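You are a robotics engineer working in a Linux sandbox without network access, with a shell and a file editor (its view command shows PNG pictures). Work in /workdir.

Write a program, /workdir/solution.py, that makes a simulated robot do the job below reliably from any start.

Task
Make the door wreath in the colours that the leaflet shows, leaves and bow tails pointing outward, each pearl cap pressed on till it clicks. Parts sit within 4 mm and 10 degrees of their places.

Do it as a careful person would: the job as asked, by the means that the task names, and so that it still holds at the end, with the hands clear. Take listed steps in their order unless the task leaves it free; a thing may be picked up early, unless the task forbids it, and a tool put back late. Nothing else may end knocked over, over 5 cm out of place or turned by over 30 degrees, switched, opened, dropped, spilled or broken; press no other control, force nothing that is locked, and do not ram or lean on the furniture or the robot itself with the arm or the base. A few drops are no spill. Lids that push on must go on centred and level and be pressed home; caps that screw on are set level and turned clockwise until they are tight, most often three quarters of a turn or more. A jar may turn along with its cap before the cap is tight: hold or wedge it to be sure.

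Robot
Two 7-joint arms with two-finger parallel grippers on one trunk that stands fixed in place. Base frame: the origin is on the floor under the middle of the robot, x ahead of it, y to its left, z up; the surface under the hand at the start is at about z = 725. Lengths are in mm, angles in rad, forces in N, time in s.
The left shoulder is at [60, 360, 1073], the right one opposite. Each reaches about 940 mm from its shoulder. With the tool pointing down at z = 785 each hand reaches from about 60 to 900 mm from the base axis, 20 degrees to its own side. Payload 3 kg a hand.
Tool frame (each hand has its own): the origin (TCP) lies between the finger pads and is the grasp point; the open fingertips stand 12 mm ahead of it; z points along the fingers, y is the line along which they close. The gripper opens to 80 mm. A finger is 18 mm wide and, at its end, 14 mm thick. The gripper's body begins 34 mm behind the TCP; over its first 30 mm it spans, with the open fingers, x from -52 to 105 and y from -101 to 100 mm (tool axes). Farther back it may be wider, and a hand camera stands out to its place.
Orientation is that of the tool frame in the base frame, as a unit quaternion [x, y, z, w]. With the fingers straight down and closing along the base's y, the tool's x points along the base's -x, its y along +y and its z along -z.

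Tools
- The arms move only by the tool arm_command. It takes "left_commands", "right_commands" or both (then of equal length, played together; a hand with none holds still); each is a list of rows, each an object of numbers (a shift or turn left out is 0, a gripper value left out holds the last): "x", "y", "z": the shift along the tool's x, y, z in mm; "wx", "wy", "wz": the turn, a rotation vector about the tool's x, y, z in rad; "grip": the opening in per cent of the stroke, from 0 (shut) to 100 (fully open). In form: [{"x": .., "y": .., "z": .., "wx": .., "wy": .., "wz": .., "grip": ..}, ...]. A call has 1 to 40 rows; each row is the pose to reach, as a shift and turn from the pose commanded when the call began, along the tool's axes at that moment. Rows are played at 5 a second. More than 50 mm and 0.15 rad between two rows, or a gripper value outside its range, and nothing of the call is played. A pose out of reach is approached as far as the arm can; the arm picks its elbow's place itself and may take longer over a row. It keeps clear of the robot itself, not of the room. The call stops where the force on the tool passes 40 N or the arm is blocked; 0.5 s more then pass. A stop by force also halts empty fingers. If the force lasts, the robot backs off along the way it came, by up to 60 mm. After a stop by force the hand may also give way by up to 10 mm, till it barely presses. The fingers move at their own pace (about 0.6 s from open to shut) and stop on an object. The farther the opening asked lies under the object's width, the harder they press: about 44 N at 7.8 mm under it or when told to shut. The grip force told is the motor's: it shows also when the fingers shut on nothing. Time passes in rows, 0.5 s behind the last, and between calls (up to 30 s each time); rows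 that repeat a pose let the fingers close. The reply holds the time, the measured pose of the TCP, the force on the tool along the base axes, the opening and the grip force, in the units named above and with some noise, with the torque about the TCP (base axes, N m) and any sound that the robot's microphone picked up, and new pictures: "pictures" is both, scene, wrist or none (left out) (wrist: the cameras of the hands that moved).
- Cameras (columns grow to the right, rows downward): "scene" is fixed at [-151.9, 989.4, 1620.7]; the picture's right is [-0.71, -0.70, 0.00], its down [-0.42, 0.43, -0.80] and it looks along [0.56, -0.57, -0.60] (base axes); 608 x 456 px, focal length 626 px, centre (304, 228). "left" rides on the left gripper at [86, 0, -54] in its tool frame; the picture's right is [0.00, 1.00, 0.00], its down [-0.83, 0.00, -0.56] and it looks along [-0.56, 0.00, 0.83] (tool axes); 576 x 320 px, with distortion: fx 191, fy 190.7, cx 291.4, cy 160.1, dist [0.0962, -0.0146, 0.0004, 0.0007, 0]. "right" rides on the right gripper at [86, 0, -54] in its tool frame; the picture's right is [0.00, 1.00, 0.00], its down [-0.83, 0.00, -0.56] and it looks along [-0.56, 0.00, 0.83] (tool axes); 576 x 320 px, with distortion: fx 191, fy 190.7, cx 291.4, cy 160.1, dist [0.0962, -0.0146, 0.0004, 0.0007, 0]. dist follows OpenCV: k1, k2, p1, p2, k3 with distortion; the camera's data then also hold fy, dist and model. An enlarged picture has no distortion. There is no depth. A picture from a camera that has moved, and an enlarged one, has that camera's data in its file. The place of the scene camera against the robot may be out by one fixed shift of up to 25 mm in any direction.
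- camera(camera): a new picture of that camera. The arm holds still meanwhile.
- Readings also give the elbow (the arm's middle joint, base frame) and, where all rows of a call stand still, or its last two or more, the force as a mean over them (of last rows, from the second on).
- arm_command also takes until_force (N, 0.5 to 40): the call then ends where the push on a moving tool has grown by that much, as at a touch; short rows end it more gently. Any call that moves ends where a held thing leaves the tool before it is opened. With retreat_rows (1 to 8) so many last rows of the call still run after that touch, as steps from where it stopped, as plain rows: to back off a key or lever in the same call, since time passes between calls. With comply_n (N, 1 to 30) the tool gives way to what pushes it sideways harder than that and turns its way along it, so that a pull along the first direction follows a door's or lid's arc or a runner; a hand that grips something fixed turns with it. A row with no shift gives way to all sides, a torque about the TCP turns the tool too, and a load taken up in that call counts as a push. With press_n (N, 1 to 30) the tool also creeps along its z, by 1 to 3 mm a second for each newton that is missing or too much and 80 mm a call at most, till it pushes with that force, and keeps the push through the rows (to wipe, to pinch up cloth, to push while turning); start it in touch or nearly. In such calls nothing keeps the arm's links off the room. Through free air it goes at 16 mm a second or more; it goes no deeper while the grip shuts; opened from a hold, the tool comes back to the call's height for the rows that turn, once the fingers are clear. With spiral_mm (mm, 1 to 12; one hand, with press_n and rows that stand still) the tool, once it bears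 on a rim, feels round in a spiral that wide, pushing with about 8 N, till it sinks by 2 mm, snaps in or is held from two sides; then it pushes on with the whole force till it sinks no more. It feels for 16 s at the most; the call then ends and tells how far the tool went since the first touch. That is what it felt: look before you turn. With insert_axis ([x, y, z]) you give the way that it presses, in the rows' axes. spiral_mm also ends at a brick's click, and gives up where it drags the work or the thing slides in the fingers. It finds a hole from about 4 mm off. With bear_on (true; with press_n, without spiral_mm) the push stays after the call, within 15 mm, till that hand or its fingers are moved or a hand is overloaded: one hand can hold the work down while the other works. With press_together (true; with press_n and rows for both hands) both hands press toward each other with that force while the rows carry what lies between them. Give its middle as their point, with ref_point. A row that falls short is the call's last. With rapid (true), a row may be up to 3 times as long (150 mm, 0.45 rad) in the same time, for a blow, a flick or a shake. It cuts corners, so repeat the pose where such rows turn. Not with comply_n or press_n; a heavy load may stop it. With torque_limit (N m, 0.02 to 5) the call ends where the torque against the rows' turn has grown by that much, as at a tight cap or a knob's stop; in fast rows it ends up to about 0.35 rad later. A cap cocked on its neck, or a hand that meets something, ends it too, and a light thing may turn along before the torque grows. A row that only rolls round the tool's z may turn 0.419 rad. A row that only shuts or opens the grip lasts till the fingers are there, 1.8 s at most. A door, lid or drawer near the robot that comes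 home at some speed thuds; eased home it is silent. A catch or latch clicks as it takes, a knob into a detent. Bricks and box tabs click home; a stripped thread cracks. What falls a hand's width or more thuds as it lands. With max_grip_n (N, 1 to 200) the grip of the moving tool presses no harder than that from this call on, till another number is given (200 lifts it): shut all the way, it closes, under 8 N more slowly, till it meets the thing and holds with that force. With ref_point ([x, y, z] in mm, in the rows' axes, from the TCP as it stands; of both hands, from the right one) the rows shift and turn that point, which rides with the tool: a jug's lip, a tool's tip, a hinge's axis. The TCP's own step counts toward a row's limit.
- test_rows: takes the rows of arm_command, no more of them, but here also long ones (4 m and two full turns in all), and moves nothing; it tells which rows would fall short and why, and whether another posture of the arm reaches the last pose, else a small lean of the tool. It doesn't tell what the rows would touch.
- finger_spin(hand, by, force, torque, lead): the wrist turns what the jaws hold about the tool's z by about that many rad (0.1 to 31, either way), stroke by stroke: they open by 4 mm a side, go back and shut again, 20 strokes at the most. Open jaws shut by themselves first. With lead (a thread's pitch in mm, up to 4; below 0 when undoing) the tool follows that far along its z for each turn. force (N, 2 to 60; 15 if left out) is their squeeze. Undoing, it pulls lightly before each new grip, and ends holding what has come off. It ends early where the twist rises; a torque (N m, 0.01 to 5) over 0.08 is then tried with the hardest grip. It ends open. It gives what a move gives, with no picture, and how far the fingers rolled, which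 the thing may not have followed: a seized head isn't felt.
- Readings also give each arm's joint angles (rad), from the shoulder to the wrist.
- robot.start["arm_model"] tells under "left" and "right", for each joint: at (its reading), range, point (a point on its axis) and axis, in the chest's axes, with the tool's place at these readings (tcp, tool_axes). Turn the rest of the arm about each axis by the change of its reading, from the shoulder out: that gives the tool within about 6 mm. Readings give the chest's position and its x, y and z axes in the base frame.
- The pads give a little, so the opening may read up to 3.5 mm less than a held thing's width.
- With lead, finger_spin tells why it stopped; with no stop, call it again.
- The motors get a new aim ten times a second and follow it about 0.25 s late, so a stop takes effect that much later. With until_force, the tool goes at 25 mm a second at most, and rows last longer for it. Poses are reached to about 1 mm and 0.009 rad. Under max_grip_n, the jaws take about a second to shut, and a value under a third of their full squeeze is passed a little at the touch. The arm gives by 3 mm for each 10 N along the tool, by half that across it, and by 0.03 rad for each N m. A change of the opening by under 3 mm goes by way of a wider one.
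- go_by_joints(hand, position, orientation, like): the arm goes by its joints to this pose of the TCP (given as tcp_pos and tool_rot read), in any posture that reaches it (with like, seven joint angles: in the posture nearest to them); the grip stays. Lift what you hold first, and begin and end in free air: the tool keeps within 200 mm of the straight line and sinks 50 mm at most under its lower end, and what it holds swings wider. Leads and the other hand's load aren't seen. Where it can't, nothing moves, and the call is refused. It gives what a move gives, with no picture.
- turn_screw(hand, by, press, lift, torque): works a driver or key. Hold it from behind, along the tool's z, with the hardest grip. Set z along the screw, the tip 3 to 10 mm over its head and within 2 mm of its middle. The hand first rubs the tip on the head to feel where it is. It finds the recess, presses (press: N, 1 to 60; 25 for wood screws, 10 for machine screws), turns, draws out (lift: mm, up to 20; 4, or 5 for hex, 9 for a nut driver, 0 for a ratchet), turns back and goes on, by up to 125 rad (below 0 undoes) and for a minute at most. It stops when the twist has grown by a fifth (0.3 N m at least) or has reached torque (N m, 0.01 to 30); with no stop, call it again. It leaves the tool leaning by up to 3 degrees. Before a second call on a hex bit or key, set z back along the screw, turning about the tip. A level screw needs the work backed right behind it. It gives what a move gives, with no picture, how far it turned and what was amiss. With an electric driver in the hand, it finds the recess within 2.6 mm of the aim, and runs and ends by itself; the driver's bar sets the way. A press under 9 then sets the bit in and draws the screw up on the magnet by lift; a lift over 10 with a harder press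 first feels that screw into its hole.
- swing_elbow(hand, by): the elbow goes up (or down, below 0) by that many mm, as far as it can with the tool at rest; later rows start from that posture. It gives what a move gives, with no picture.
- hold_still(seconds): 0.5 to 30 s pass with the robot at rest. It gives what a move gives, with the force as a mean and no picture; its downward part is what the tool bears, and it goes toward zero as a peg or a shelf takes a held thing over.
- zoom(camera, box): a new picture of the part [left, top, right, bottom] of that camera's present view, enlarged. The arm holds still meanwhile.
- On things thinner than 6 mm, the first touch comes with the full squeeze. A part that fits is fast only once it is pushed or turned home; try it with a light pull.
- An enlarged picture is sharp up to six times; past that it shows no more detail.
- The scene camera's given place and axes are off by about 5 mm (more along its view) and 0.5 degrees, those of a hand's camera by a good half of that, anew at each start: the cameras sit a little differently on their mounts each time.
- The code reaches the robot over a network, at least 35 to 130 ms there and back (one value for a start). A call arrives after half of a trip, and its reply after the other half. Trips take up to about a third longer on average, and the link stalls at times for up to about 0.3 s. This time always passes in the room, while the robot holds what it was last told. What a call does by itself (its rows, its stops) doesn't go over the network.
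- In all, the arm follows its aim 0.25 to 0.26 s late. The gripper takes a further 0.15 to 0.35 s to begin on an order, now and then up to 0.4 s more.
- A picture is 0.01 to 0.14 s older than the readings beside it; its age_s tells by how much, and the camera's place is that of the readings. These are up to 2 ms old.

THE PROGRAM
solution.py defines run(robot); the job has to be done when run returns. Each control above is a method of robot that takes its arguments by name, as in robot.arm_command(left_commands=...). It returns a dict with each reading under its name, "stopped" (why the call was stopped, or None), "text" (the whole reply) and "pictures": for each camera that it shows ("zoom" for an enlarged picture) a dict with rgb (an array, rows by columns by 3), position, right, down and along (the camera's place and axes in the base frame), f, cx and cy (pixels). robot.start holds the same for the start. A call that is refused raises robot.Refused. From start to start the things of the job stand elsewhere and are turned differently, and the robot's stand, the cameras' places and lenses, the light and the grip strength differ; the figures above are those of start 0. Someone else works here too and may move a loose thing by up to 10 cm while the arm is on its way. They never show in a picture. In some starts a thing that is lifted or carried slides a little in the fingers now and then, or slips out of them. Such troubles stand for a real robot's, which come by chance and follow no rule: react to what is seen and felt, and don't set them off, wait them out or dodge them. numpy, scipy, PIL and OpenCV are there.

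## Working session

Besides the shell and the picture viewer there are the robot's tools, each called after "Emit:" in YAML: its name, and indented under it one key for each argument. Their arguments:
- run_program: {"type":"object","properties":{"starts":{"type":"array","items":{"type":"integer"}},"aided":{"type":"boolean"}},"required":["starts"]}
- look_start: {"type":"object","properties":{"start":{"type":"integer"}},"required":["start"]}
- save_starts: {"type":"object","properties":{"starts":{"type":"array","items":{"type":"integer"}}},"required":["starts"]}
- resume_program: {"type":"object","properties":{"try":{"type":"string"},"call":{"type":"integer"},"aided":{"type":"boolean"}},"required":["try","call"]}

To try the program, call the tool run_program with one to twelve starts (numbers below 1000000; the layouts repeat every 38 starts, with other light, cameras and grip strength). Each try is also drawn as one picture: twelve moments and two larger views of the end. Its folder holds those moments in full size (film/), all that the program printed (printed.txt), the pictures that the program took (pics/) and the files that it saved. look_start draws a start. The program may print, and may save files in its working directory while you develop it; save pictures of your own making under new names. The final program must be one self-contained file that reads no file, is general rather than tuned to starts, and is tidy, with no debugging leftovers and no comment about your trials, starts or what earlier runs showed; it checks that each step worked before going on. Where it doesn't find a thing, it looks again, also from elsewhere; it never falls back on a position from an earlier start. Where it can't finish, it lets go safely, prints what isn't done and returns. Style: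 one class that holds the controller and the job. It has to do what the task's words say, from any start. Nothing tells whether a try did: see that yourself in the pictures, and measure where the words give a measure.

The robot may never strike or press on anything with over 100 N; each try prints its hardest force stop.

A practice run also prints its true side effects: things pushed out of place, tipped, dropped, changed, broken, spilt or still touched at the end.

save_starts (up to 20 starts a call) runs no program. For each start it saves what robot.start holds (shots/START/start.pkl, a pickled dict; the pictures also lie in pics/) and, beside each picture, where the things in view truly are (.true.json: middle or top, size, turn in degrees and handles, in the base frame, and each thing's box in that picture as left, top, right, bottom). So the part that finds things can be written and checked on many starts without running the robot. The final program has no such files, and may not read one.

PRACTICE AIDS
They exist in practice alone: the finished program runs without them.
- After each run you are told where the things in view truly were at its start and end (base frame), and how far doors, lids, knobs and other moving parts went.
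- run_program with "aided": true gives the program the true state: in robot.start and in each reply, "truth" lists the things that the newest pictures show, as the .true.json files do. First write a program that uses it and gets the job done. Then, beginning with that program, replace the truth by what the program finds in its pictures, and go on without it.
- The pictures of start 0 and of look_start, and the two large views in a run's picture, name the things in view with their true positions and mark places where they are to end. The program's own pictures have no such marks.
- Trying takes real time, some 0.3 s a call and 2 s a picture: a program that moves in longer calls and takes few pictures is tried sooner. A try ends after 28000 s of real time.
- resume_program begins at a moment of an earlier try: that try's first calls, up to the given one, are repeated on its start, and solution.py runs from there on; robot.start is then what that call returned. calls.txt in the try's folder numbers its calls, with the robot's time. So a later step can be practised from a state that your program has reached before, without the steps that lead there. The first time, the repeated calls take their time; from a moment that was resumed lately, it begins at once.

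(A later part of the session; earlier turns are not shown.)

```bash
cd /workdir && cat dev/src/c_vision.py
```

```text
    # ---- finding outlines ----

    def score(self, view, colour):
        """How much each pixel looks like a colour; the step at the outline of such a thing is about 1."""
        if colour not in view.scores:
            rgb = cv2.GaussianBlur(view.rgb.astype(np.float32), (0, 0), 0.6) * self.white_balance[view.hand] + 3
            if colour == "white":
                view.scores[colour] = np.log(rgb.min(-1) + 10) / np.float32(0.45)
            else:
                hue, saturation, _ = cv2.split(cv2.cvtColor(rgb.astype(np.float32), cv2.COLOR_RGB2HSV))
                low, high, least = HUES[colour]
                inside = (high - low) / 2 - np.abs((hue - (low + high) / 2 + 180) % 360 - 180)
                view.scores[colour] = np.clip(0.5 + np.minimum(inside / 4, (saturation - least) / 0.16), 0, 1)
        return view.scores[colour].astype(np.float32)

    @staticmethod
    def sample(image, pixels):
        flat = np.asarray(pixels, np.float32).reshape(-1, pixels.shape[-2], 2)
        values = cv2.remap(image, flat, None, cv2.INTER_LINEAR, borderMode=cv2.BORDER_REPLICATE)
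        return values.reshape(pixels.shape[:-1] + image.shape[2:])

    def cover(self, view, held=()):
        """The pixels hidden by the fingers and by some bodies in the tool frame."""
        hidden = np.zeros(view.rgb.shape[:2], np.uint8)
        for piece in finger_pieces(view.opening) + [piece for piece, _ in held]:
            pixels = self.project(view, place(view.tool, piece))[0]
            cv2.fillConvexPoly(hidden, cv2.convexHull(np.clip(pixels, -2e4, 2e4).astype(np.int32)), 1)
        return cv2.dilate(hidden, np.ones((9, 9), np.uint8)) > 0

    def outline(self, view, bodies):
        """Points on the visible outline of coloured convex pieces: place, normal in the picture and colour."""
        hulls = []
        for piece, colour in bodies:
            pixels, seen = self.project(view, piece)
            if seen[:, 2].min() > 15 and (pixels.max(0) > 0).all() and (pixels.min(0) < view.rgb.shape[1::-1]).all():
                order = cv2.convexHull(pixels.astype(np.float32), returnPoints=False)[:, 0]
                hulls.append((np.linalg.norm(seen.mean(0)), piece[order], pixels[order], list(KINDS).index(colour) + 1))
        labels = np.zeros(view.rgb.shape[:2], np.uint8)
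        rows = [np.zeros((0, 8))]
        for _, corners, pixels, label in sorted(hulls, key=lambda hull: -hull[0]):
            cv2.fillConvexPoly(labels, np.rint(pixels * 8).astype(np.int32), label, shift=3)
            corners = np.c_[corners, pixels]
            sides = np.roll(corners, -1, 0) - corners
            lengths = np.linalg.norm(sides[:, 3:], axis=1) + 1e-9
            along = np.arange(0, lengths.sum(), 4.0)
            side = np.searchsorted(np.cumsum(lengths), along)
            share = 1 - (np.cumsum(lengths)[side] - along) / lengths[side]
            normals = sides[side][:, [4, 3]] * [1, -1] / lengths[side, None]
            rows.append(np.c_[corners[side] + share[:, None] * sides[side], normals, np.full(len(side), label)])
        rows = np.concatenate(rows)
        rows = rows[((rows[:, 3:5] > 5) & (rows[:, 3:5] < np.array(labels.shape[::-1]) - 6)).all(1)]
        inner, outer = (tuple(np.rint(rows[:, 3:5] + k * rows[:, 5:7]).astype(int).T[::-1]) for k in (-1.5, 2.5))
        rows = rows[(labels[inner] == rows[:, 7]) & (labels[outer] != rows[:, 7]) & ~view.hidden[outer]]
        return rows[:, :3], rows[:, 5:7], rows[:, 7].astype(int) - 1

    def edges(self, view, bodies, reach):
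        """Looks across a predicted outline for the real one: the gaps in mm, and the directions they lie in."""
        points, normals, labels = self.outline(view, bodies)
        if not len(points):
            return Record(points=points, ways=points, gaps=np.zeros(0), found=np.zeros(0, bool))
        pixels, seen = self.project(view, points)
        ways = np.c_[normals, -(normals * seen[:, :2]).sum(1) / seen[:, 2]] * view.focus[0] / seen[:, 2:]
        scale = np.linalg.norm(ways, axis=1)
        span = int(max(3, reach * np.median(scale)))
        window = int(np.clip(0.6 * np.median(scale), 2, 5))
        probes = pixels[:, None] + np.arange(-span - window, span + window + 1)[:, None] * normals[:, None]
        profiles = np.zeros(probes.shape[:2])
        for label in set(labels):
            profiles[labels == label] = self.sample(self.score(view, list(KINDS)[label]), probes[labels == label])
        kernel = np.linspace(1, 0.4, window)
        steps = ndimage.correlate1d(profiles, np.r_[kernel[::-1], 0, -kernel] / kernel.sum())[:, window:-window]
        steps[self.sample(view.hidden.astype(np.float32), probes[:, window:-window]) > 0] = 0
        worth = np.tanh(steps) * (1 - 0.3 * np.abs(np.linspace(-1, 1, 2 * span + 1)))
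        best = np.clip(worth.argmax(1), 1, 2 * span - 1)
        before, peak, after = (steps[np.arange(len(best)), best + k] for k in (-1, 0, 1))
        nudge = np.clip(0.5 * (after - before) / np.maximum(2 * peak - before - after, 1e-6), -1, 1)
        return Record(points=points, ways=ways / scale[:, None] @ self.camera_pose(view)[:3, :3].T,
                      gaps=(best - span + nudge) / scale, found=peak > 0.25)

    @staticmethod
    def leverage(edges, pose):
        """How the gaps close per shift and turn about the axes of a pose."""
        ways = edges.ways @ pose[:3, :3]
        return np.c_[ways, np.cross(place(np.linalg.inv(pose), edges.points), ways)]

    @staticmethod
    def robust_step(rows, gaps, scale, spread, prior):
        """The step that closes most of the gaps, held to a prior step with some spread."""
        step = np.zeros(len(spread))
        for _ in range(4):
            weights = 1 / (1 + ((gaps - rows @ step) / scale) ** 2) / (3 * scale) ** 2
            step = np.linalg.solve(rows.T * weights @ rows + np.diag(spread ** -2.0),
                                   rows.T * weights @ gaps + prior / spread ** 2)
        return step

    def align(self, views, bodies, pose, spread, reach=5.0):
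        """Fits the pose of coloured pieces to pictures; gives it and the share of the outline that matches."""
        start, spread = pose, np.r_[spread[:3], np.radians(spread[3:])]
        for reach in np.r_[np.geomspace(reach, 1.5, 5), 1.5, 1.5]:
            placed = [(place(pose, piece), colour) for piece, colour in bodies]
            edges = [self.edges(view, placed, reach) for view in views]
            rows = np.concatenate([self.leverage(e, pose)[e.found] for e in edges])
            gaps = np.concatenate([e.gaps[e.found] for e in edges])
            pose = pose @ twist(self.robust_step(rows, gaps, reach / 4, spread, offset(pose, start)))
        shares = [(e.found & (np.abs(e.gaps) < 0.7)).sum() / max(len(e.gaps), 25) for e in edges]
        return pose, (min(shares) + np.mean(shares)) / 2

    @staticmethod
    def bodies(colour, pose=np.eye(4)):
        return [(place(pose, piece), colour) for piece in FORMS[colour].pieces]

    def held_bodies(self):
        return self.bodies(self.held.part.colour, self.held.pose)

    def silhouette(self, view, colour, point):
        """The patch of a colour nearest to a point: the distance field round it and its reach in all directions."""
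        patch = cv2.morphologyEx((self.score(view, colour) > 0.5).astype(np.uint8), cv2.MORPH_CLOSE, np.ones((5, 5)))
        labels = ndimage.label(patch)[0]
        solid = np.argwhere(cv2.erode(patch, np.ones((9, 9))))
        if not len(solid):
            return None
        nearest = solid[np.linalg.norm(solid[:, ::-1] - self.project(view, point[None])[0], axis=1).argmin()]
        patch = ndimage.binary_fill_holes(labels == labels[tuple(nearest)])
        away = cv2.GaussianBlur(ndimage.distance_transform_edt(~(patch | view.hidden)).astype(np.float32), (0, 0), 1.5)
        pixels = np.argwhere(patch)[:, ::-1]
        ways = lathe((1, 0), sides=24)[:, :2]
        return Record(field=np.dstack([away, np.gradient(away, axis=1), np.gradient(away, axis=0)]), ways=ways,
                      reach=(pixels @ ways.T).max(0))

    def rough_poses(self, views, colour, point):
        """The few poses, out of all the ways a part can lie, in which it best fills its patches in the pictures."""
        form = FORMS[colour]
        corners, solid = form.corners - form.middle, form.solid
        poses = np.concatenate([shift(*point) @ turn("ZXY", np.arange(0, 360, 25), *lean) for lean in LEANS])
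        patches = [self.silhouette(view, colour, point) for view in views]
        if None in patches:
            return []
        for iteration in range(14):
            rows, gaps = [], []
            arms = corners @ poses[:, :3, :3].transpose(0, 2, 1)
            for view, patch in zip(views, patches):
                pixels, seen = self.project(view, arms + poses[:, None, :3, 3])
                values = self.sample(patch.field, pixels) * solid[:, None]
                reach = pixels @ patch.ways.T
                short = np.maximum(patch.reach - reach.max(1), 0)
                ways = np.concatenate([-values[..., 1:], patch.ways * (short[..., None] > 0)], 1)
                ways = ways @ self.camera_pose(view)[:3, :2].T
                levers = np.concatenate([arms, np.take_along_axis(arms, reach.argmax(1)[..., None], 1)], 1)
                rows.append(np.concatenate([ways, np.cross(levers, ways) / 20 * (iteration > 1)], 2))
                gaps.append(np.c_[values[..., 0], short] * seen[..., 2].mean(1, keepdims=True) / view.focus[0])
            rows, gaps = np.concatenate(rows, 1), np.concatenate(gaps, 1)
            weighted = rows.transpose(0, 2, 1) / (1 + (gaps[:, None] / 5) ** 2)
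            step = np.linalg.solve(weighted @ rows + np.eye(6), weighted @ gaps[..., None])[..., 0]
            poses[:, :3, :3] = Rotation.from_rotvec(step[:, 3:] / 20).as_matrix() @ poses[:, :3, :3]
            poses[:, :3, 3] += step[:, :3]
        lowest = place(poses, corners)[..., 2].min(1)
        misfit = np.log1p(gaps).mean(1) + 0.02 * np.maximum(np.abs(lowest - TABLE - 8) - 12, 0)
        best = []
        for pose in poses[np.argsort(misfit)[:80]] @ shift(*-form.middle):
            if len(best) < 4 and all(form.tree.query(place(np.linalg.inv(other) @ pose, form.corners))[0].max() > 4
                                     for other in best):
                best.append(pose)
        return best

    def fit_part(self, views, colour, point):
        """The pose of a loose part near a point, and how well it matches the pictures."""
        free = np.array([20, 20, 20, 30, 30, 30.0])
        if colour != "white":
            fits = [self.align(views, self.bodies(colour), pose, free) for pose in self.rough_poses(views, colour, point)]
            return max(fits, key=lambda fit: fit[1], default=(None, 0.0))
        centred = shift(*-FORMS[colour].middle)
        bodies = self.bodies(colour, centred)
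        upright = [self.align(views, bodies, shift(*(point + step)), [20, 20, 20, 0.01, 0.01, 0.01], 9)
                   for step in lathe((0, 0), (9, 0), sides=4)[3:]]
        pose, share = max(upright, key=lambda fit: fit[1])
        leaning = [self.align(views, bodies, pose @ turn("ZX", yaw, lean), [5, 5, 5, 20, 20, 0.01], 2)
                   for lean, yaws in ((25, range(0, 360, 120)), (85, range(0, 360, 45))) for yaw in yaws]
        other, other_share = max(leaning, key=lambda fit: fit[1])
        return (other @ centred, other_share) if other_share > share + 0.06 else (pose @ centred, share)

    def calibrate(self, views):
        """Fits the ring's pose and both cameras' places on their hands to pictures of the bare ring."""
        spread = np.r_[20, 20, 0.02, 1e-4, 1e-4, 0.1, np.tile([3, 3, 3, 0.01, 0.01, 0.01], 2)]
        start = self.ring
        for reach in (9, 7, 5, 4, 3, 2, 1.5, 1.5, 1.5):
            bodies = [(place(self.ring, piece), colour) for piece, colour in ring_bodies()]
            rows, gaps, shares = [], [], []
            for view in views:
                edges = self.edges(view, bodies, reach)
                camera = -self.leverage(edges, self.camera_pose(view))
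                rows.append(np.hstack([self.leverage(edges, self.ring)]
                                      + [camera * (hand == view.hand) for hand in HANDS])[edges.found])
                gaps.append(edges.gaps[edges.found])
                shares.append((np.abs(gaps[-1]) < 0.7).sum() / max(len(edges.gaps), 25))
            prior = np.r_[offset(self.ring, start), -np.concatenate([self.mount_errors[hand] for hand in HANDS])]
            step = self.robust_step(np.concatenate(rows), np.concatenate(gaps), reach / 4, spread, prior)
            self.ring = self.ring @ twist(step[:6])
            for hand, change in zip(HANDS, step[6:].reshape(2, 6)):
                self.mount_errors[hand] = self.mount_errors[hand] + change
        return float(np.median(shares))

    # ---- the map of the table ----

    def balance_colours(self):
        """Takes the grey of the table as each camera's white."""
        for hand in HANDS:
            pixels = [view.rgb[:200, 100:-100].reshape(-1, 3) for view in self.overviews if view.hand == hand]
            pixels = np.concatenate(pixels).astype(float)
            grey = np.median(pixels[np.ptp(pixels, axis=1) < 0.25 * pixels.max(1)], 0)
            self.white_balance[hand] = (grey.mean() / grey).astype(np.float32)
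        for view in self.overviews:
            view.scores.clear()

    def draw_layers(self):
        """Maps of the table from above, each cell from the nearest picture: colours, spots and brightness slopes."""
        nearest = np.full(GROUND.shape[:2], np.inf)
        around = np.rint(lathe((18 / CELL, 0), sides=12)[:, :2]).astype(int)
        self.layers = {}
        for view in self.overviews:
            pixels, seen = self.project(view, GROUND + [0, 0, BOARD])
            layers = {colour: self.sample(self.score(view, colour), pixels) for colour in HUES}
            light = self.sample(self.score(view, "white"), pixels)
            coloured = np.max([layers[colour] for colour in HUES], 0)
            disc = cv2.getStructuringElement(cv2.MORPH_ELLIPSE, (19, 19))
            layers["white"] = cv2.morphologyEx(light, cv2.MORPH_TOPHAT, disc) * (1 - coloured)
            layers["dark"] = cv2.morphologyEx(light, cv2.MORPH_BLACKHAT, disc[::2, ::2]) * layers["wood"]
            layers["spot"] = light - np.sort([np.roll(light, step, (0, 1)) for step in around], 0)[-3]
            layers["rise_x"], layers["rise_y"] = np.gradient(cv2.GaussianBlur(light, (0, 0), 1.0))
            shown = (seen[..., 2] > 0) & (np.abs(pixels[..., 0] - 288) < 280) & (np.abs(pixels[..., 1] - 105) < 100)
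            shown &= self.sample(view.hidden.astype(np.float32), pixels) == 0
            distance = np.where(shown, np.linalg.norm(seen, axis=-1), np.inf)
            better = distance < nearest
            nearest[better] = distance[better]
            for name, layer in layers.items():
                self.layers.setdefault(name, np.zeros_like(layer))[better] = layer[better]

    def find_ring(self):
        """The ring's pose from the map: a wooden band round a hole, turned so that the sockets' colours match."""
        radius = np.hypot(*np.mgrid[-62:63, -62:63]) * CELL
        band, hole = (radius > 82) & (radius < 118), radius < 74
        wood = np.max([self.layers[colour] for colour in HUES], 0)
        match = cv2.filter2D(wood, -1, (band / band.sum() - hole / hole.sum()).astype(np.float32))
        row, column = np.unravel_index(match.argmax(), match.shape)
        if match.max() < 0.5:
            return None
        poses = shift(MAP_X[row], MAP_Y[column], TABLE) @ turn("z", np.arange(360))
        spots = self.cells(place(poses, np.array([fitting(step)[:3, 3] for step in (0,) + SOCKETS])))
        red, green = (cv2.GaussianBlur(self.layers[colour], (0, 0), 3)[spots] for colour in ("red", "green"))
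        return poses[(3 * red[:, 0] + green[:, 1:].sum(1)).argmax()]

    def find_line(self, rise, length, centres, yaws):
        """The pose (x across, y along) of the straight line on which the brightness rises most."""
        rise = cv2.GaussianBlur(np.clip(rise, -0.25, 0.25), (0, 0), 1.0)
        line = grid([0], np.linspace(-length / 2, length / 2, 60), [0])
        fits = []
        for yaw in yaws:
            strength = rise[self.cells(centres[:, None] + place(turn("z", yaw), line))].mean(1)
            fits.append((strength.max(), shift(*centres[strength.argmax()]) @ turn("z", yaw)))
        strength, pose = max(fits, key=lambda fit: fit[0])
        return pose if strength > 0.06 else None

    def find_backdrop(self):
        """Finds the foot of the leaflet and the wall at the table's right end."""
        self.leaflet = self.find_line(self.layers["rise_x"], LEAFLET.width,
                                      grid(np.arange(700, 1020, 2), np.arange(-150, 300, 6), [TABLE]), range(-16, 17))
        self.wall = self.find_line(-self.layers["rise_y"], 400, grid([500], np.arange(-740, -420, 2), [TABLE]),
                                   range(-105, -74))

    def loose_parts(self, colour):
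        """The things of a colour that lie on the map away from the wreath and the leaflet, the likeliest first."""
        layer = self.layers[colour]
        if colour == "white":
            mask, least, most, height = layer > 0.8, 100, 800, 19
        else:
            mask, least, most, height = cv2.morphologyEx(layer, cv2.MORPH_CLOSE, np.ones((3, 3))) > 0.5, 260, 9000, 32
        labels, _ = ndimage.label(mask & self.open_ground(colour))
        parts = []
        for index, box in enumerate(ndimage.find_objects(labels), 1):
            patch = labels[box] == index
            if least <= patch.sum() * CELL ** 2 <= most and max(patch.shape) * CELL < 160:
                cloud = GROUND[box][patch]
                likeness = 1.0
                if colour == "white":
                    narrow, wide = np.linalg.eigvalsh(np.cov(cloud[:, :2].T))
                    likeness = np.percentile(self.layers["spot"][box][patch], 75)
                    likeness *= (narrow / wide) ** 0.3 * min(len(cloud) * CELL ** 2 / 200, 1)
                reach = min(np.linalg.norm((cloud.mean(0) - self.shoulder(hand))[:2]) for hand in HANDS)
                if likeness > 0.5 and reach < 940:
                    parts.append(Record(colour=colour, form=FORMS[colour], point=cloud.mean(0) + [0, 0, 12], pose=None,
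                                        cloud=cloud + [0, 0, height + self.boards[box][patch].max() - TABLE],
                                        likeness=likeness, failures=[]))
        return sorted(parts, key=lambda part: -part.likeness)

    def open_ground(self, colour):
        """The cells in which a patch of this colour is neither part of the wreath nor a picture on the leaflet."""
        own = np.zeros(GROUND.shape[:2], np.uint8)
        for piece, piece_colour in self.wreath_bodies() + [(HANGER, "red"), (HANGER, "white")]:
            if piece_colour == colour:
                corners = np.transpose(self.cells(place(self.ring, piece))[::-1]).astype(np.int32)
                cv2.fillConvexPoly(own, cv2.convexHull(corners), 1)
        own = ndimage.binary_dilation(own, iterations=6)
        return ~own & (self.backdrop_heights(0) < TABLE + 1)

    def wreath_bodies(self):
        """The fittings and the parts on them, in the ring's frame."""
        filled_places = [spot for spot in self.places if spot.filled]
        return ring_bodies() + [body for spot in filled_places for body in self.bodies(spot.colour, spot.seat)]

    def backdrop_heights(self, margin):
        """The height map of the leaflet and the walls; where they haven't been found, of where they could be."""
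        heights = np.full(GROUND.shape[:2], TABLE)
        if self.leaflet is None:
            heights[GROUND[..., 0] > 820] = 2000
        else:
            behind, aside, _ = place(np.linalg.inv(self.leaflet), GROUND).transpose(2, 0, 1)
            slope = np.clip((behind + margin) / np.tan(np.radians(LEAFLET.lean)), 0, LEAFLET.length)
            heights += slope * (np.abs(aside) < LEAFLET.width / 2 + 10 + 2 * margin)
            heights[behind > 170] = 2000
        wall = shift(0, -480) @ turn("z", -90) if self.wall is None else self.wall
        heights[place(np.linalg.inv(wall), GROUND)[..., 0] > -margin] = 2000
        return heights

    def board_heights(self):
        """The height map of the wooden boards and the sockets on them."""
        wood = (self.layers["wood"] > 0.5) & (self.layers["yellow"] < 0.3)
        wood &= np.linalg.norm(GROUND - self.ring[:3, 3], axis=-1) > 126
        wood = cv2.morphologyEx(wood.astype(np.uint8), cv2.MORPH_OPEN, np.ones((7, 7)))
        boards = np.zeros(wood.shape, np.uint8)
        for contour in cv2.findContours(wood, cv2.RETR_EXTERNAL, cv2.CHAIN_APPROX_SIMPLE)[0]:
            if cv2.contourArea(contour) * CELL ** 2 > 15000:
                cv2.fillConvexPoly(boards, np.rint(cv2.boxPoints(cv2.minAreaRect(contour))).astype(np.int32), 1)
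        parts = np.max([self.layers[colour] for colour in KINDS if colour != "white"], 0)
        holes = (cv2.blur(self.layers["dark"], (3, 3)) > 0.8) & (cv2.blur(parts, (7, 7)) < 0.15)
        holes &= ndimage.binary_erosion(boards, iterations=8) & (ndimage.maximum_filter(self.layers["white"], 13) < 1.3)
        return TABLE + BOARD * boards + 10.0 * ndimage.binary_dilation(holes, np.ones((3, 3)), iterations=3)

    def blossom_order(self, view):
        """The blossoms' colours from the bow to the hanger in the leaflet's picture of the finished wreath, or None."""
        aside, up = np.meshgrid(np.arange(35.0, 175.0, 0.5), np.arange(14.0, 98.0, 0.5))
        panel = place(self.leaflet @ turn("y", LEAFLET.lean), np.dstack([0 * up, aside, up]))
        rgb = self.sample(view.rgb, self.project(view, panel)[0]).astype(np.float32)
        hue, saturation, value = cv2.split(cv2.cvtColor(rgb / np.median(rgb, (0, 1)), cv2.COLOR_RGB2HSV))
        levels = {}
        for colour in ("pink", "yellow", "purple"):
            apart = (hue - np.mean(HUES[colour][:2]) + 180) % 360 - 180
            likeness = (saturation * value * np.exp(-(apart / 20) ** 2)).ravel()
            best = np.argsort(likeness)[-120:]
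            if np.median(likeness[best]) < 0.06:
                return None
            levels[colour] = np.median(up.ravel()[best])
        order = sorted(levels, key=levels.get)
        return order if np.diff([levels[colour] for colour in order]).min() > 8 else None
```

```bash
cd /workdir && cat dev/src/d_plan.py
```

```text
    # ---- planning ----

    def map_heights(self, without=None, boards_up_to=np.inf):
        """The height map of everything on the table but for one loose part."""
        heights = np.maximum(self.surroundings, np.minimum(self.boards, boards_up_to))
        heights[np.abs(np.linalg.norm(GROUND - self.ring[:3, 3], axis=-1) - 100) < 21] = TABLE + 14
        clouds = [place(self.ring, FITTINGS)] + [part.cloud for part in self.loose if part is not without]
        clouds += [place(self.ring @ spot.seat, FORMS[spot.colour].points) for spot in self.places if spot.filled]
        cloud = np.concatenate(clouds)
        np.maximum.at(heights, self.cells(cloud), cloud[:, 2])
        return ndimage.maximum_filter(heights, 3)

    def update_heights(self):
        """Renews the map by which the arms travel; it leaves room for a part that isn't known."""
        self.heights = np.maximum(self.map_heights(), TABLE + 25)

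    def working_room(self, tools, widths, heights):
        """The clearance of the gripper as it comes in along its z and shuts, or opens and leaves."""
        room = self.clearance(tools, widths, heights)
        for back in (0, 10, 25):
            room = np.minimum(room, self.clearance(tools @ shift(z=-back), widths + PLAY, heights))
        return room

    def postures(self, hand, tools, costs, most=700):
        """Of some tool poses, the cheapest that a hand reaches: their indices, joint angles and costs with strain."""
        wrists = np.linalg.norm(tools[:, :3, 3] - 207 * tools[:, :3, 2] - self.shoulder(hand), axis=1)
        index = np.flatnonzero(wrists < 825)
        index = index[np.argsort(costs[index] + np.maximum(wrists[index] - 740, 0) / 40)[:most]]
        joints, strain = self.solve_arm(hand, tools[index])
        reached = np.isfinite(strain)
        return index[reached], joints[reached], (costs[index] + strain)[reached]

    def plan_picks(self, part, hand, options, heights):
        """The grasps by which a hand can take a part from where it lies.

        The boards are mapped only roughly, so a grasp that seems to touch them is merely a worse one.
        """
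        index = np.flatnonzero((part.pose @ options.poses)[:, 2, 2] < -0.45)
        tools = part.pose @ options.poses[index]
        clear = self.working_room(tools, options.widths[index], self.map_heights(part, part.cloud[:, 2].min())) > 0
        index, tools = index[clear], tools[clear]
        room = self.working_room(tools, options.widths[index], heights)
        costs = options.costs[index] + (tilt(tools) / 45) ** 2 + np.exp(-room.clip(0) / 1.5) + np.sqrt(-room.clip(max=0)) * 2
        for failure in part.failures:
            costs += 4 * np.abs(tools[:, :3, 1] @ failure[:3, 1]) ** 8 * (tools[:, :3, 2] @ failure[:3, 2]).clip(0) ** 8
        chosen, joints, costs = self.postures(hand, tools, costs)
        return Record(hand=hand, grasps=options.poses[index[chosen]], widths=options.widths[index[chosen]],
                      joints=joints, costs=costs)

    def rough_grasps(self, part, hand):
        """Grasps that only serve to fetch a part: from the arm's side, across whatever comes between the pads."""
        outward = part.point - self.shoulder(hand)
        swerve, lean, flip, back, lift = grid(range(-45, 46, 15), (10, 25, 35, 45), (0, 180), range(-15, 30, 5), (2, 6, 11)).T
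        tools = shift(*part.point[:2], part.cloud[:, 2].min()) @ turn("z", np.degrees(np.arctan2(*outward[1::-1])) + swerve)
        tools = tools @ shift(-back, 0, lift + 9 * np.sin(np.radians(lean))) @ turn("y", -lean) @ DOWN @ turn("z", flip)
        tools = tools @ shift(z=-12)
        seen = place(np.linalg.inv(tools), part.cloud)
        between = (np.abs(seen[..., 0]) < 9.5) & (seen[..., 2] < 12)
        contacts = []
        for side in (-1, 1):
            weights = np.exp(side * seen[..., 1]) * between + 1e-40
            contacts.append(np.einsum("nk,nkj->nj", weights / weights.sum(1, keepdims=True), seen))
        middles, spans = (contacts[0] + contacts[1]) / 2, contacts[1] - contacts[0]
        skew = np.hypot(spans[:, 0], spans[:, 2]) / np.maximum(spans[:, 1], 1)
        at_edge = sum(np.maximum(np.abs(contact[:, [0, 2]] - [0, 3]) - 6, 0).sum(1) for contact in contacts)
        costs = 2 + 8 * skew ** 2 + at_edge / 3 + np.abs(back) / 20
        good = (between.sum(1) > 40) & (spans[:, 1] > 8) & (spans[:, 1] < 64) & (skew < 0.5) & (at_edge < 9)
        poses = np.linalg.inv(part.pose) @ tools[good] @ shift(y=middles[good, 1])
        return Record(poses=poses, widths=spans[good, 1] + 2, costs=costs[good])

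    def best_plan(self, picks, index, targets, costs, heights, slack):
        """The cheapest of some pairs of a pick and a pose to take the part to, or None."""
        tools = targets @ picks.grasps[index]
        kept = np.argsort(costs)[:4000]
        room = self.working_room(tools[kept], picks.widths[index[kept]], heights) + slack
        kept, room = kept[room > 0], room[room > 0]
        chosen, joints, costs = self.postures(picks.hand, tools[kept], costs[kept] + np.exp(-room / 1.5))
        if not len(chosen):
            return None
        costs += 0.05 * np.abs(joints - picks.joints[index[kept[chosen]]]).max(1)
        best = kept[chosen[costs.argmin()]]
        return Record(hand=picks.hand, grasp=picks.grasps[index[best]], width=picks.widths[index[best]],
                      pick_joints=picks.joints[index[best]], joints=joints[costs.argmin()], target=targets[best],
                      cost=costs.min(), place=None)

    def plan_seating(self, part, picks, places, heights):
        """The best way to take a part straight to one of some places on the wreath, or None."""
        turns = turn("z", np.arange(part.form.sides) * 360 / part.form.sides)
        seats = np.concatenate([self.ring @ spot.seat @ turns for spot in places])
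        index, seat = grid(np.flatnonzero(tilt(picks.grasps) < 31), range(len(seats))).T.astype(int)
        costs = picks.costs[index] + (tilt(picks.grasps[index]) / 20) ** 2
        plan = self.best_plan(picks, index, seats[seat], costs, heights, 1.2)
        if plan is not None:
            plan.place = min(places, key=lambda spot: np.linalg.norm((self.ring @ spot.seat - plan.target)[:3, 3]))
        return plan

    def free_spots(self, heights):
        """A few places on the bare table with room round them, handy for both arms."""
        room = ndimage.distance_transform_edt((heights < TABLE + 1) & self.tabletop) * CELL
        reach = np.max([np.linalg.norm((GROUND - self.shoulder(hand))[..., :2], axis=-1) for hand in HANDS], 0)
        costs = np.maximum(reach - 560, 0) / 100 + np.maximum(75 - room, 0) / 12
        spots = []
        for _ in range(3):
            spots.append(GROUND[np.unravel_index(costs.argmin(), costs.shape)])
            costs[np.linalg.norm(GROUND - spots[-1], axis=-1) < 50] = np.inf
        return np.array(spots)

    def plan_relay(self, part, picks, heights):
        """The best way to put a part down on a free spot, as nearly the right way up as can be, or None."""
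        index, lean = grid(range(len(picks.costs)), range(-130, 131, 10)).T
        index = index.astype(int)
        grasps = picks.grasps[index]
        lying = part.form.rest @ grasps @ turn("y", lean) @ np.linalg.inv(grasps)
        lying = shift(z=TABLE - place(lying, part.form.corners)[..., 2].min(1)) @ lying
        costs = picks.costs[index] + np.abs(lean) / 6 + (tilt(lying @ grasps) / 45) ** 2
        costs += (place(lying, part.form.middle[None])[:, 0, 2] - TABLE) / 4
        kept = np.flatnonzero((lying @ grasps)[:, 2, 2] < -0.35)
        kept = kept[self.clearance(lying[kept] @ grasps[kept], 40, np.full(heights.shape, TABLE)) > 1]
        kept = kept[np.argsort(costs[kept])[:30]]
        if not len(kept):
            return None
        spots = self.free_spots(heights)
        option, spot, yaw = grid(kept, range(len(spots)), range(0, 360, 30)).T.astype(int)
        targets = turn("z", yaw) @ lying[option]
        targets = shift(*(spots[spot] - place(targets, part.form.middle[None])[:, 0])[:, :2].T) @ targets
        return self.best_plan(picks, index[option], targets, costs[option] + 0.2 * spot, heights, 0.0)

    def plan(self, part, places):
        """How to move a part: straight to the wreath if that can be done, else to a better spot."""
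        heights = self.map_heights(part)
        picks = [self.plan_picks(part, hand, part.form.grasps, heights) for hand in HANDS]
        plans = [self.plan_seating(part, options, places, heights) for options in picks if len(options.costs)]
        if not any(plan and plan.cost < 5 for plan in plans):
            picks += [self.plan_picks(part, hand, self.rough_grasps(part, hand), heights) for hand in HANDS]
            plans += [self.plan_relay(part, options, heights) for options in picks if len(options.costs)]
        return min(filter(None, plans), key=lambda plan: plan.cost, default=None)
```

```bash
cd /workdir && cat dev/src/e_job.py
```

```text
    # ---- taking stock ----

    def survey(self):
        """Takes pictures of the whole table, each time from slightly different places, and maps them."""
        back, aside = ((0, 0), (40, 55), (20, 25))[self.surveys % 3]
        self.surveys += 1
        self.overviews = []
        for hand, lanes in (("left", (560, 330, 100)), ("right", (-120, -340))):
            for lane, y in enumerate(lanes):
                for x in (380, 570, 740)[::(-1) ** lane]:
                    self.travel(hand, shift(x - back, y + aside, 950) @ DOWN)
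                    self.overviews.append(self.wide_view(hand))
        if not self.white_balance:
            self.balance_colours()
        self.draw_layers()
        if self.leaflet is None or self.wall is None:
            self.find_backdrop()
        ring = self.find_ring()
        if ring is None or self.leaflet is None:
            raise RuntimeError("the ring or the leaflet wasn't found")
        if self.ring is None or np.abs(offset(self.ring, ring) / [5, 5, 5, 1, 1, 0.06]).max() > 1:
            self.ring, self.ring_measured = ring, False
        self.take_stock()
        self.map_is_fresh = True

    def take_stock(self):
        """Lists the loose parts on the map and works out where the hands may go."""
        self.boards = self.board_heights()
        self.loose = []
        for colour in KINDS:
            found = self.loose_parts(colour)
            if colour == "white":
                found = found[:len(PEGS) - sum(spot.filled for spot in self.places if spot.colour == colour)]
            self.loose += found
        things = np.vstack([place(self.ring, lathe((120, 0)))] + [part.point for part in self.loose if part.likeness >= 1])
        corners = np.r_[np.argwhere(self.tabletop), np.transpose(self.cells(things))][:, ::-1].astype(np.int32)
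        self.tabletop = cv2.fillConvexPoly(self.tabletop.astype(np.uint8), cv2.convexHull(corners), 1) > 0
        unknown = ndimage.distance_transform_edt(~self.tabletop) * CELL > 110
        self.surroundings = np.maximum(self.backdrop_heights(5), TABLE + 110 * unknown)
        self.update_heights()

    def calibrate_cameras(self):
        """Finds the exact places of the hand cameras from pictures of the bare ring."""
        views = []
        for hand in sorted(HANDS, key=self.parked.get):
            taken = []
            centre = self.ring[:3, 3] + [0, 0, 20]
            for distance in (200, 300, 200, 300):
                taken.append(self.look(hand, centre, 115, [distance - 20, distance + 20], taken))
            fittings = [(self.ring @ fitting(step))[:3, 3] + [0, 0, 20] for step in SOCKETS]
            for point in sorted(fittings, key=lambda point: np.linalg.norm(point - self.shoulder(hand)))[:3]:
                taken.append(self.look(hand, point, 65, (125, 145), taken[4:]))
            views += taken
        if self.calibrate(views) < 0.5:
            self.map_is_fresh = False
            raise RuntimeError("the ring doesn't look as expected")
        self.calibrated = self.ring_measured = True
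        self.draw_layers()
        self.take_stock()

    def measure_ring(self):
        """Fits the ring's pose to new pictures."""
        centre = self.ring[:3, 3] + [0, 0, 20]
        views = [self.look("left", centre, 125, (220, 300))]
        views.append(self.look("left", centre, 125, (220, 300), views))
        self.follow_ring(views, 9)
        self.ring_measured = True

    def follow_ring(self, views, reach=4):
        """Corrects the ring's pose by some pictures."""
        ring, share = self.align(views, self.wreath_bodies(), self.ring, [5, 5, 0.01, 0.01, 0.01, 2], reach)
        if share < 0.35:
            self.map_is_fresh = self.ring_measured = False
            raise RuntimeError("the ring isn't where it was")
        self.ring = ring

    def read_leaflet(self):
        """Lists the places to fill, in the leaflet's order and colours."""
        sheet = self.leaflet @ turn("y", LEAFLET.lean)
        views, order = [], None
        while order is None:
            if len(views) == 3:
                raise RuntimeError("the leaflet's colours can't be made out")
            views.append(self.look("left", place(sheet, np.array([[0, 105, 55]]))[0], 60, (240, 320), views, sheet[:3, 0]))
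            order = self.blossom_order(views[-1])
        wanted = [("green", step) for step in SOCKETS] + [(order[abs(step) // 2 - 1], step) for step in PEGS]
        wanted += [("white", step) for step in PEGS] + [("red", 0)]
        self.places = [Record(colour=colour, step=step, seat=fitting(step) @ shift(z=FORMS[colour].seat), filled=False)
                       for colour, step in wanted]

    def locate(self, part):
        """Measures a loose part's pose from two sides; tells whether it is there."""
        hand = min(HANDS, key=lambda hand: np.linalg.norm(part.point - self.shoulder(hand)) + 100 * self.parked[hand])
        views = [self.look(hand, part.point, part.form.radius + 16, (160, 220))]
        for _ in range(2):
            views.append(self.look(hand, part.point, part.form.radius + 16, (160, 220), views))
            for other in views[:-1]:
                pose, share = self.fit_part([other, views[-1]], part.colour, part.point)
                if share > 0.55:
                    self.set_pose(part, pose)
                    part.views = [other, views[-1]]
                    return True
        return False

    def set_pose(self, part, pose):
        part.pose, part.cloud = pose, place(pose, part.form.points)
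        part.point = place(pose, part.form.middle[None])[0]
        self.update_heights()

    def sits_at(self, spot, pose):
        """Whether a pose is that of a part which sits well in its place."""
        form = FORMS[spot.colour]
        error = np.linalg.inv(self.ring @ spot.seat) @ pose
        pitch = 360 / form.sides
        yaw = (np.degrees(np.arctan2(error[1, 0], error[0, 0])) + pitch / 2) % pitch - pitch / 2
        upright = error[2, 2] > np.cos(np.radians(8))
        return np.linalg.norm(error[:3, 3]) < 3 and upright and (abs(yaw) < 8 or spot.colour == "white")

    # ---- handling parts ----

    def pick(self, part, plan):
        """Takes a part and lifts it."""
        hand = plan.hand
        part.failures.append(part.pose @ plan.grasp)
        self.set_opening(hand, plan.width + PLAY)
        self.travel(hand, part.pose @ plan.grasp @ shift(z=-STANDOFF), plan.pick_joints)
        view = self.close_view(hand, part.point, part.form.radius + 10)
        bodies = self.bodies(part.colour)
        turning = 0.01 if part.colour == "white" else 3
        pose, _ = self.align(part.views + [view], bodies, part.pose, [2, 2, 2] + [turning] * 3, 2.5)
        part.pose = None
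        if self.align([view], bodies, pose, [1, 1, 1, 1, 1, 1], 2)[1] < 0.4:
            raise RuntimeError("it isn't where it was")
        tool = pose @ plan.grasp
        if self.slide(hand, tool, until_force=5) > 2:
            self.withdraw(hand)
            raise RuntimeError("the fingers met something on the way in")
        miss = offset(self.tool(hand), tool)
        self.set_opening(hand, 0, max_grip_n=part.form.force)
        self.held = Record(hand=hand, part=part, pose=shift(miss[0], 0, miss[2]) @ np.linalg.inv(plan.grasp),
                           width=self.opening(hand), origin=tool, origin_joints=self.joints(hand))
        self.loose = [other for other in self.loose if other is not part]
        if self.opening(hand) < 3 or (plan.place and abs(self.opening(hand) + 0.8 - plan.width) > 4):
            self.lay_down(plan.width)
            raise RuntimeError(f"the grip is {self.opening(hand):.0f} mm wide")
        self.update_heights()
        self.slide(hand, shift(z=STANDOFF) @ tool, step=8)
        self.check_grip()

    def check_grip(self):
        if self.opening(self.held.hand) < self.held.width / 2:
            raise RuntimeError("it slipped out of the fingers")

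    def withdraw(self, hand):
        self.slide(hand, self.aims[hand] @ shift(z=-STANDOFF), step=8)

    def let_go(self, width):
        """Opens the fingers and draws them back."""
        hand, self.held = self.held.hand, None
        self.set_opening(hand, width + PLAY - 2)
        self.withdraw(hand)

    def lay_down(self, width):
        """Leaves the held part loose where it is."""
        part = self.held.part
        self.loose.append(part)
        self.set_pose(part, self.tool(self.held.hand) @ self.held.pose)
        part.pose = None
        self.let_go(width)

    def put_down(self, tool, joints):
        """Sets the held part on the table."""
        hand = self.held.hand
        self.travel(hand, shift(z=STANDOFF) @ tool, joints)
        self.check_grip()
        self.slide(hand, shift(z=6) @ tool, until_force=5)
        self.slide(hand, shift(z=-1) @ tool, step=1, until_force=3)
        self.check_grip()
        self.lay_down(self.held.width)

    def measure_held(self):
        """Measures how the part sits in the fingers."""
        held, form = self.held, self.held.part.form
        view = self.close_view(held.hand, place(self.tool(held.hand) @ held.pose, form.middle[None])[0], form.radius + 8)
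        view.hidden = self.cover(view)
        spread = [1.5, 0.3, 1.5, 1, 0.01 if held.part.colour == "white" else 6, 1]
        fits = []
        for pitch in (0, -20, 20):
            fits.append(self.align([view], self.held_bodies(), view.tool @ turn("y", pitch), spread, 6))
            if fits[-1][1] > 0.6:
                break
        pose, share = max(fits, key=lambda fit: fit[1])
        if share < 0.45:
            raise RuntimeError("it can't be made out in the fingers")
        held.pose = np.linalg.inv(view.tool) @ pose @ held.pose

    def press(self, hand, limit, unloaded):
        """Pushes down in small steps until something snaps or the load is reached, then takes the load off."""
        load = 0.0
        for _ in range(16):
            if self.heard("snap") or load > limit:
                break
            self.slide(hand, shift(z=-0.7) @ self.aims[hand])
            load = self.readings[hand + "_contact_force"][2] - unloaded
        self.slide(hand, shift(z=max(load - 2, 0) / 4) @ self.aims[hand])

    def heard(self, sound):
        return any(sound in line for line in self.sounds)

    def insert(self, plan):
        """Takes the held part over its place, lines it up by sight, and lowers it by feel until it is home."""
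        hand, form, spot = plan.hand, self.held.part.form, plan.place
        seat = np.linalg.inv(self.ring) @ plan.target
        self.travel(hand, shift(z=HOVER) @ plan.target @ plan.grasp, plan.joints)
        for nudge in ((0, 0), (0, 0), (0, 1.5), (0, -1.5), (1.5, 0), (-1.5, 0)):
            self.check_grip()
            self.measure_held()
            self.follow_ring([self.close_view(hand, (self.ring @ seat)[:3, 3], 65)])
            unloaded = self.readings[hand + "_contact_force"][2]
            home = self.ring @ shift(*nudge) @ seat @ np.linalg.inv(self.held.pose)
            if self.working_room(home[None], np.array([plan.width]), self.map_heights())[0] < -3:
                raise RuntimeError("it has slid too far in the fingers")
            self.swing(hand, shift(z=form.entry + 4) @ home)
            self.sounds.clear()
            if self.slide(hand, shift(z=1.5) @ home, step=1.2, until_force=4) < 2:
                break
            self.slide(hand, shift(z=HOVER) @ home)
        else:
            raise RuntimeError("it doesn't go in")
        self.check_grip()
        self.press(hand, 17 if spot.colour == "white" else 5, unloaded)
        part = self.held.part
        self.lay_down(self.held.width)
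        return part

    def confirm(self, hand, part, spot):
        """Checks in a picture that a part just set down sits in its place; if not, it stays a loose part."""
        view = self.close_view(hand, part.point, 60)
        turning = 0.01 if part.colour == "white" else 5
        pose, share = self.align([view], self.bodies(part.colour), self.ring @ spot.seat, [2, 2, 2] + [turning] * 3, 5)
        if share < 0.45 or not self.sits_at(spot, pose):
            raise RuntimeError("it doesn't sit in its place")
        self.fill(spot, part)

    def fill(self, spot, part):
        spot.filled = True
        self.loose = [other for other in self.loose if other is not part]
        self.update_heights()

    # ---- the job ----

    def free_places(self, colour):
        """The places of a colour that are still to be filled; a pearl goes only on top of a blossom."""
        bare = [spot.step for spot in self.places if not spot.filled and KINDS[spot.colour] == "blossom"]
        return [spot for spot in self.places
                if spot.colour == colour and not spot.filled and not (colour == "white" and spot.step in bare)]

    def get_ready(self):
        """Empties the hands and renews whatever isn't known any more."""
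        if self.held and self.opening(self.held.hand) < self.held.width / 2:
            self.held, self.map_is_fresh = None, False
        if self.held:
            self.put_down(self.held.origin, self.held.origin_joints)
        if not self.map_is_fresh:
            self.survey()
        if not self.calibrated:
            self.calibrate_cameras()
        if not self.ring_measured:
            self.measure_ring()
        if not self.places:
            self.read_leaflet()

    def move_a_part(self, colour):
        """Takes one loose part of a colour to the wreath, or a step nearer to it."""
        places = self.free_places(colour)
        parts = [part for part in self.loose if part.colour == colour]
        part = min(parts, key=lambda part: (len(part.failures), np.linalg.norm(part.point - self.ring[:3, 3])), default=None)
        if part is None or (part.pose is None and not self.locate(part)):
            self.map_is_fresh = False
            raise RuntimeError("none is where it was expected")
        for spot in places:
            if self.sits_at(spot, part.pose):
                return self.fill(spot, part)
        plan = self.plan(part, places)
        if plan is None:
            part.failures.append(np.eye(4))
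            raise RuntimeError("no hand can take it")
        self.pick(part, plan)
        if plan.place is None:
            self.put_down(plan.target @ plan.grasp, plan.joints)
            part.failures = []
        else:
            self.insert(plan)
            self.confirm(plan.hand, part, plan.place)

    def attempt(self, name, action):
        """Runs an action with the hands free and the map in order; tells whether it went well."""
        try:
            self.get_ready()
            action()
            return True
        except (RuntimeError, self.robot.Refused) as trouble:
            print(f"{name}: {trouble}")
            return False

    def make_wreath(self):
        if any(self.attempt("getting ready", lambda: None) for _ in range(4)):
            for colour in dict.fromkeys(spot.colour for spot in self.places):
                for _ in range(3 * len(self.free_places(colour)) + 8):
                    if self.free_places(colour):
                        self.attempt(f"{colour} {KINDS[colour]}", lambda: self.move_a_part(colour))
        self.attempt("clearing the hands", lambda: [self.park(hand) for hand in HANDS])
        missing = [f"{spot.colour} {KINDS[spot.colour]}" for spot in self.places if not spot.filled]
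        print("Not done: " + (", ".join(missing) or "anything") if missing or not self.places else "The wreath is done.")


def run(robot):
    WreathMaker(robot).make_wreath()
```

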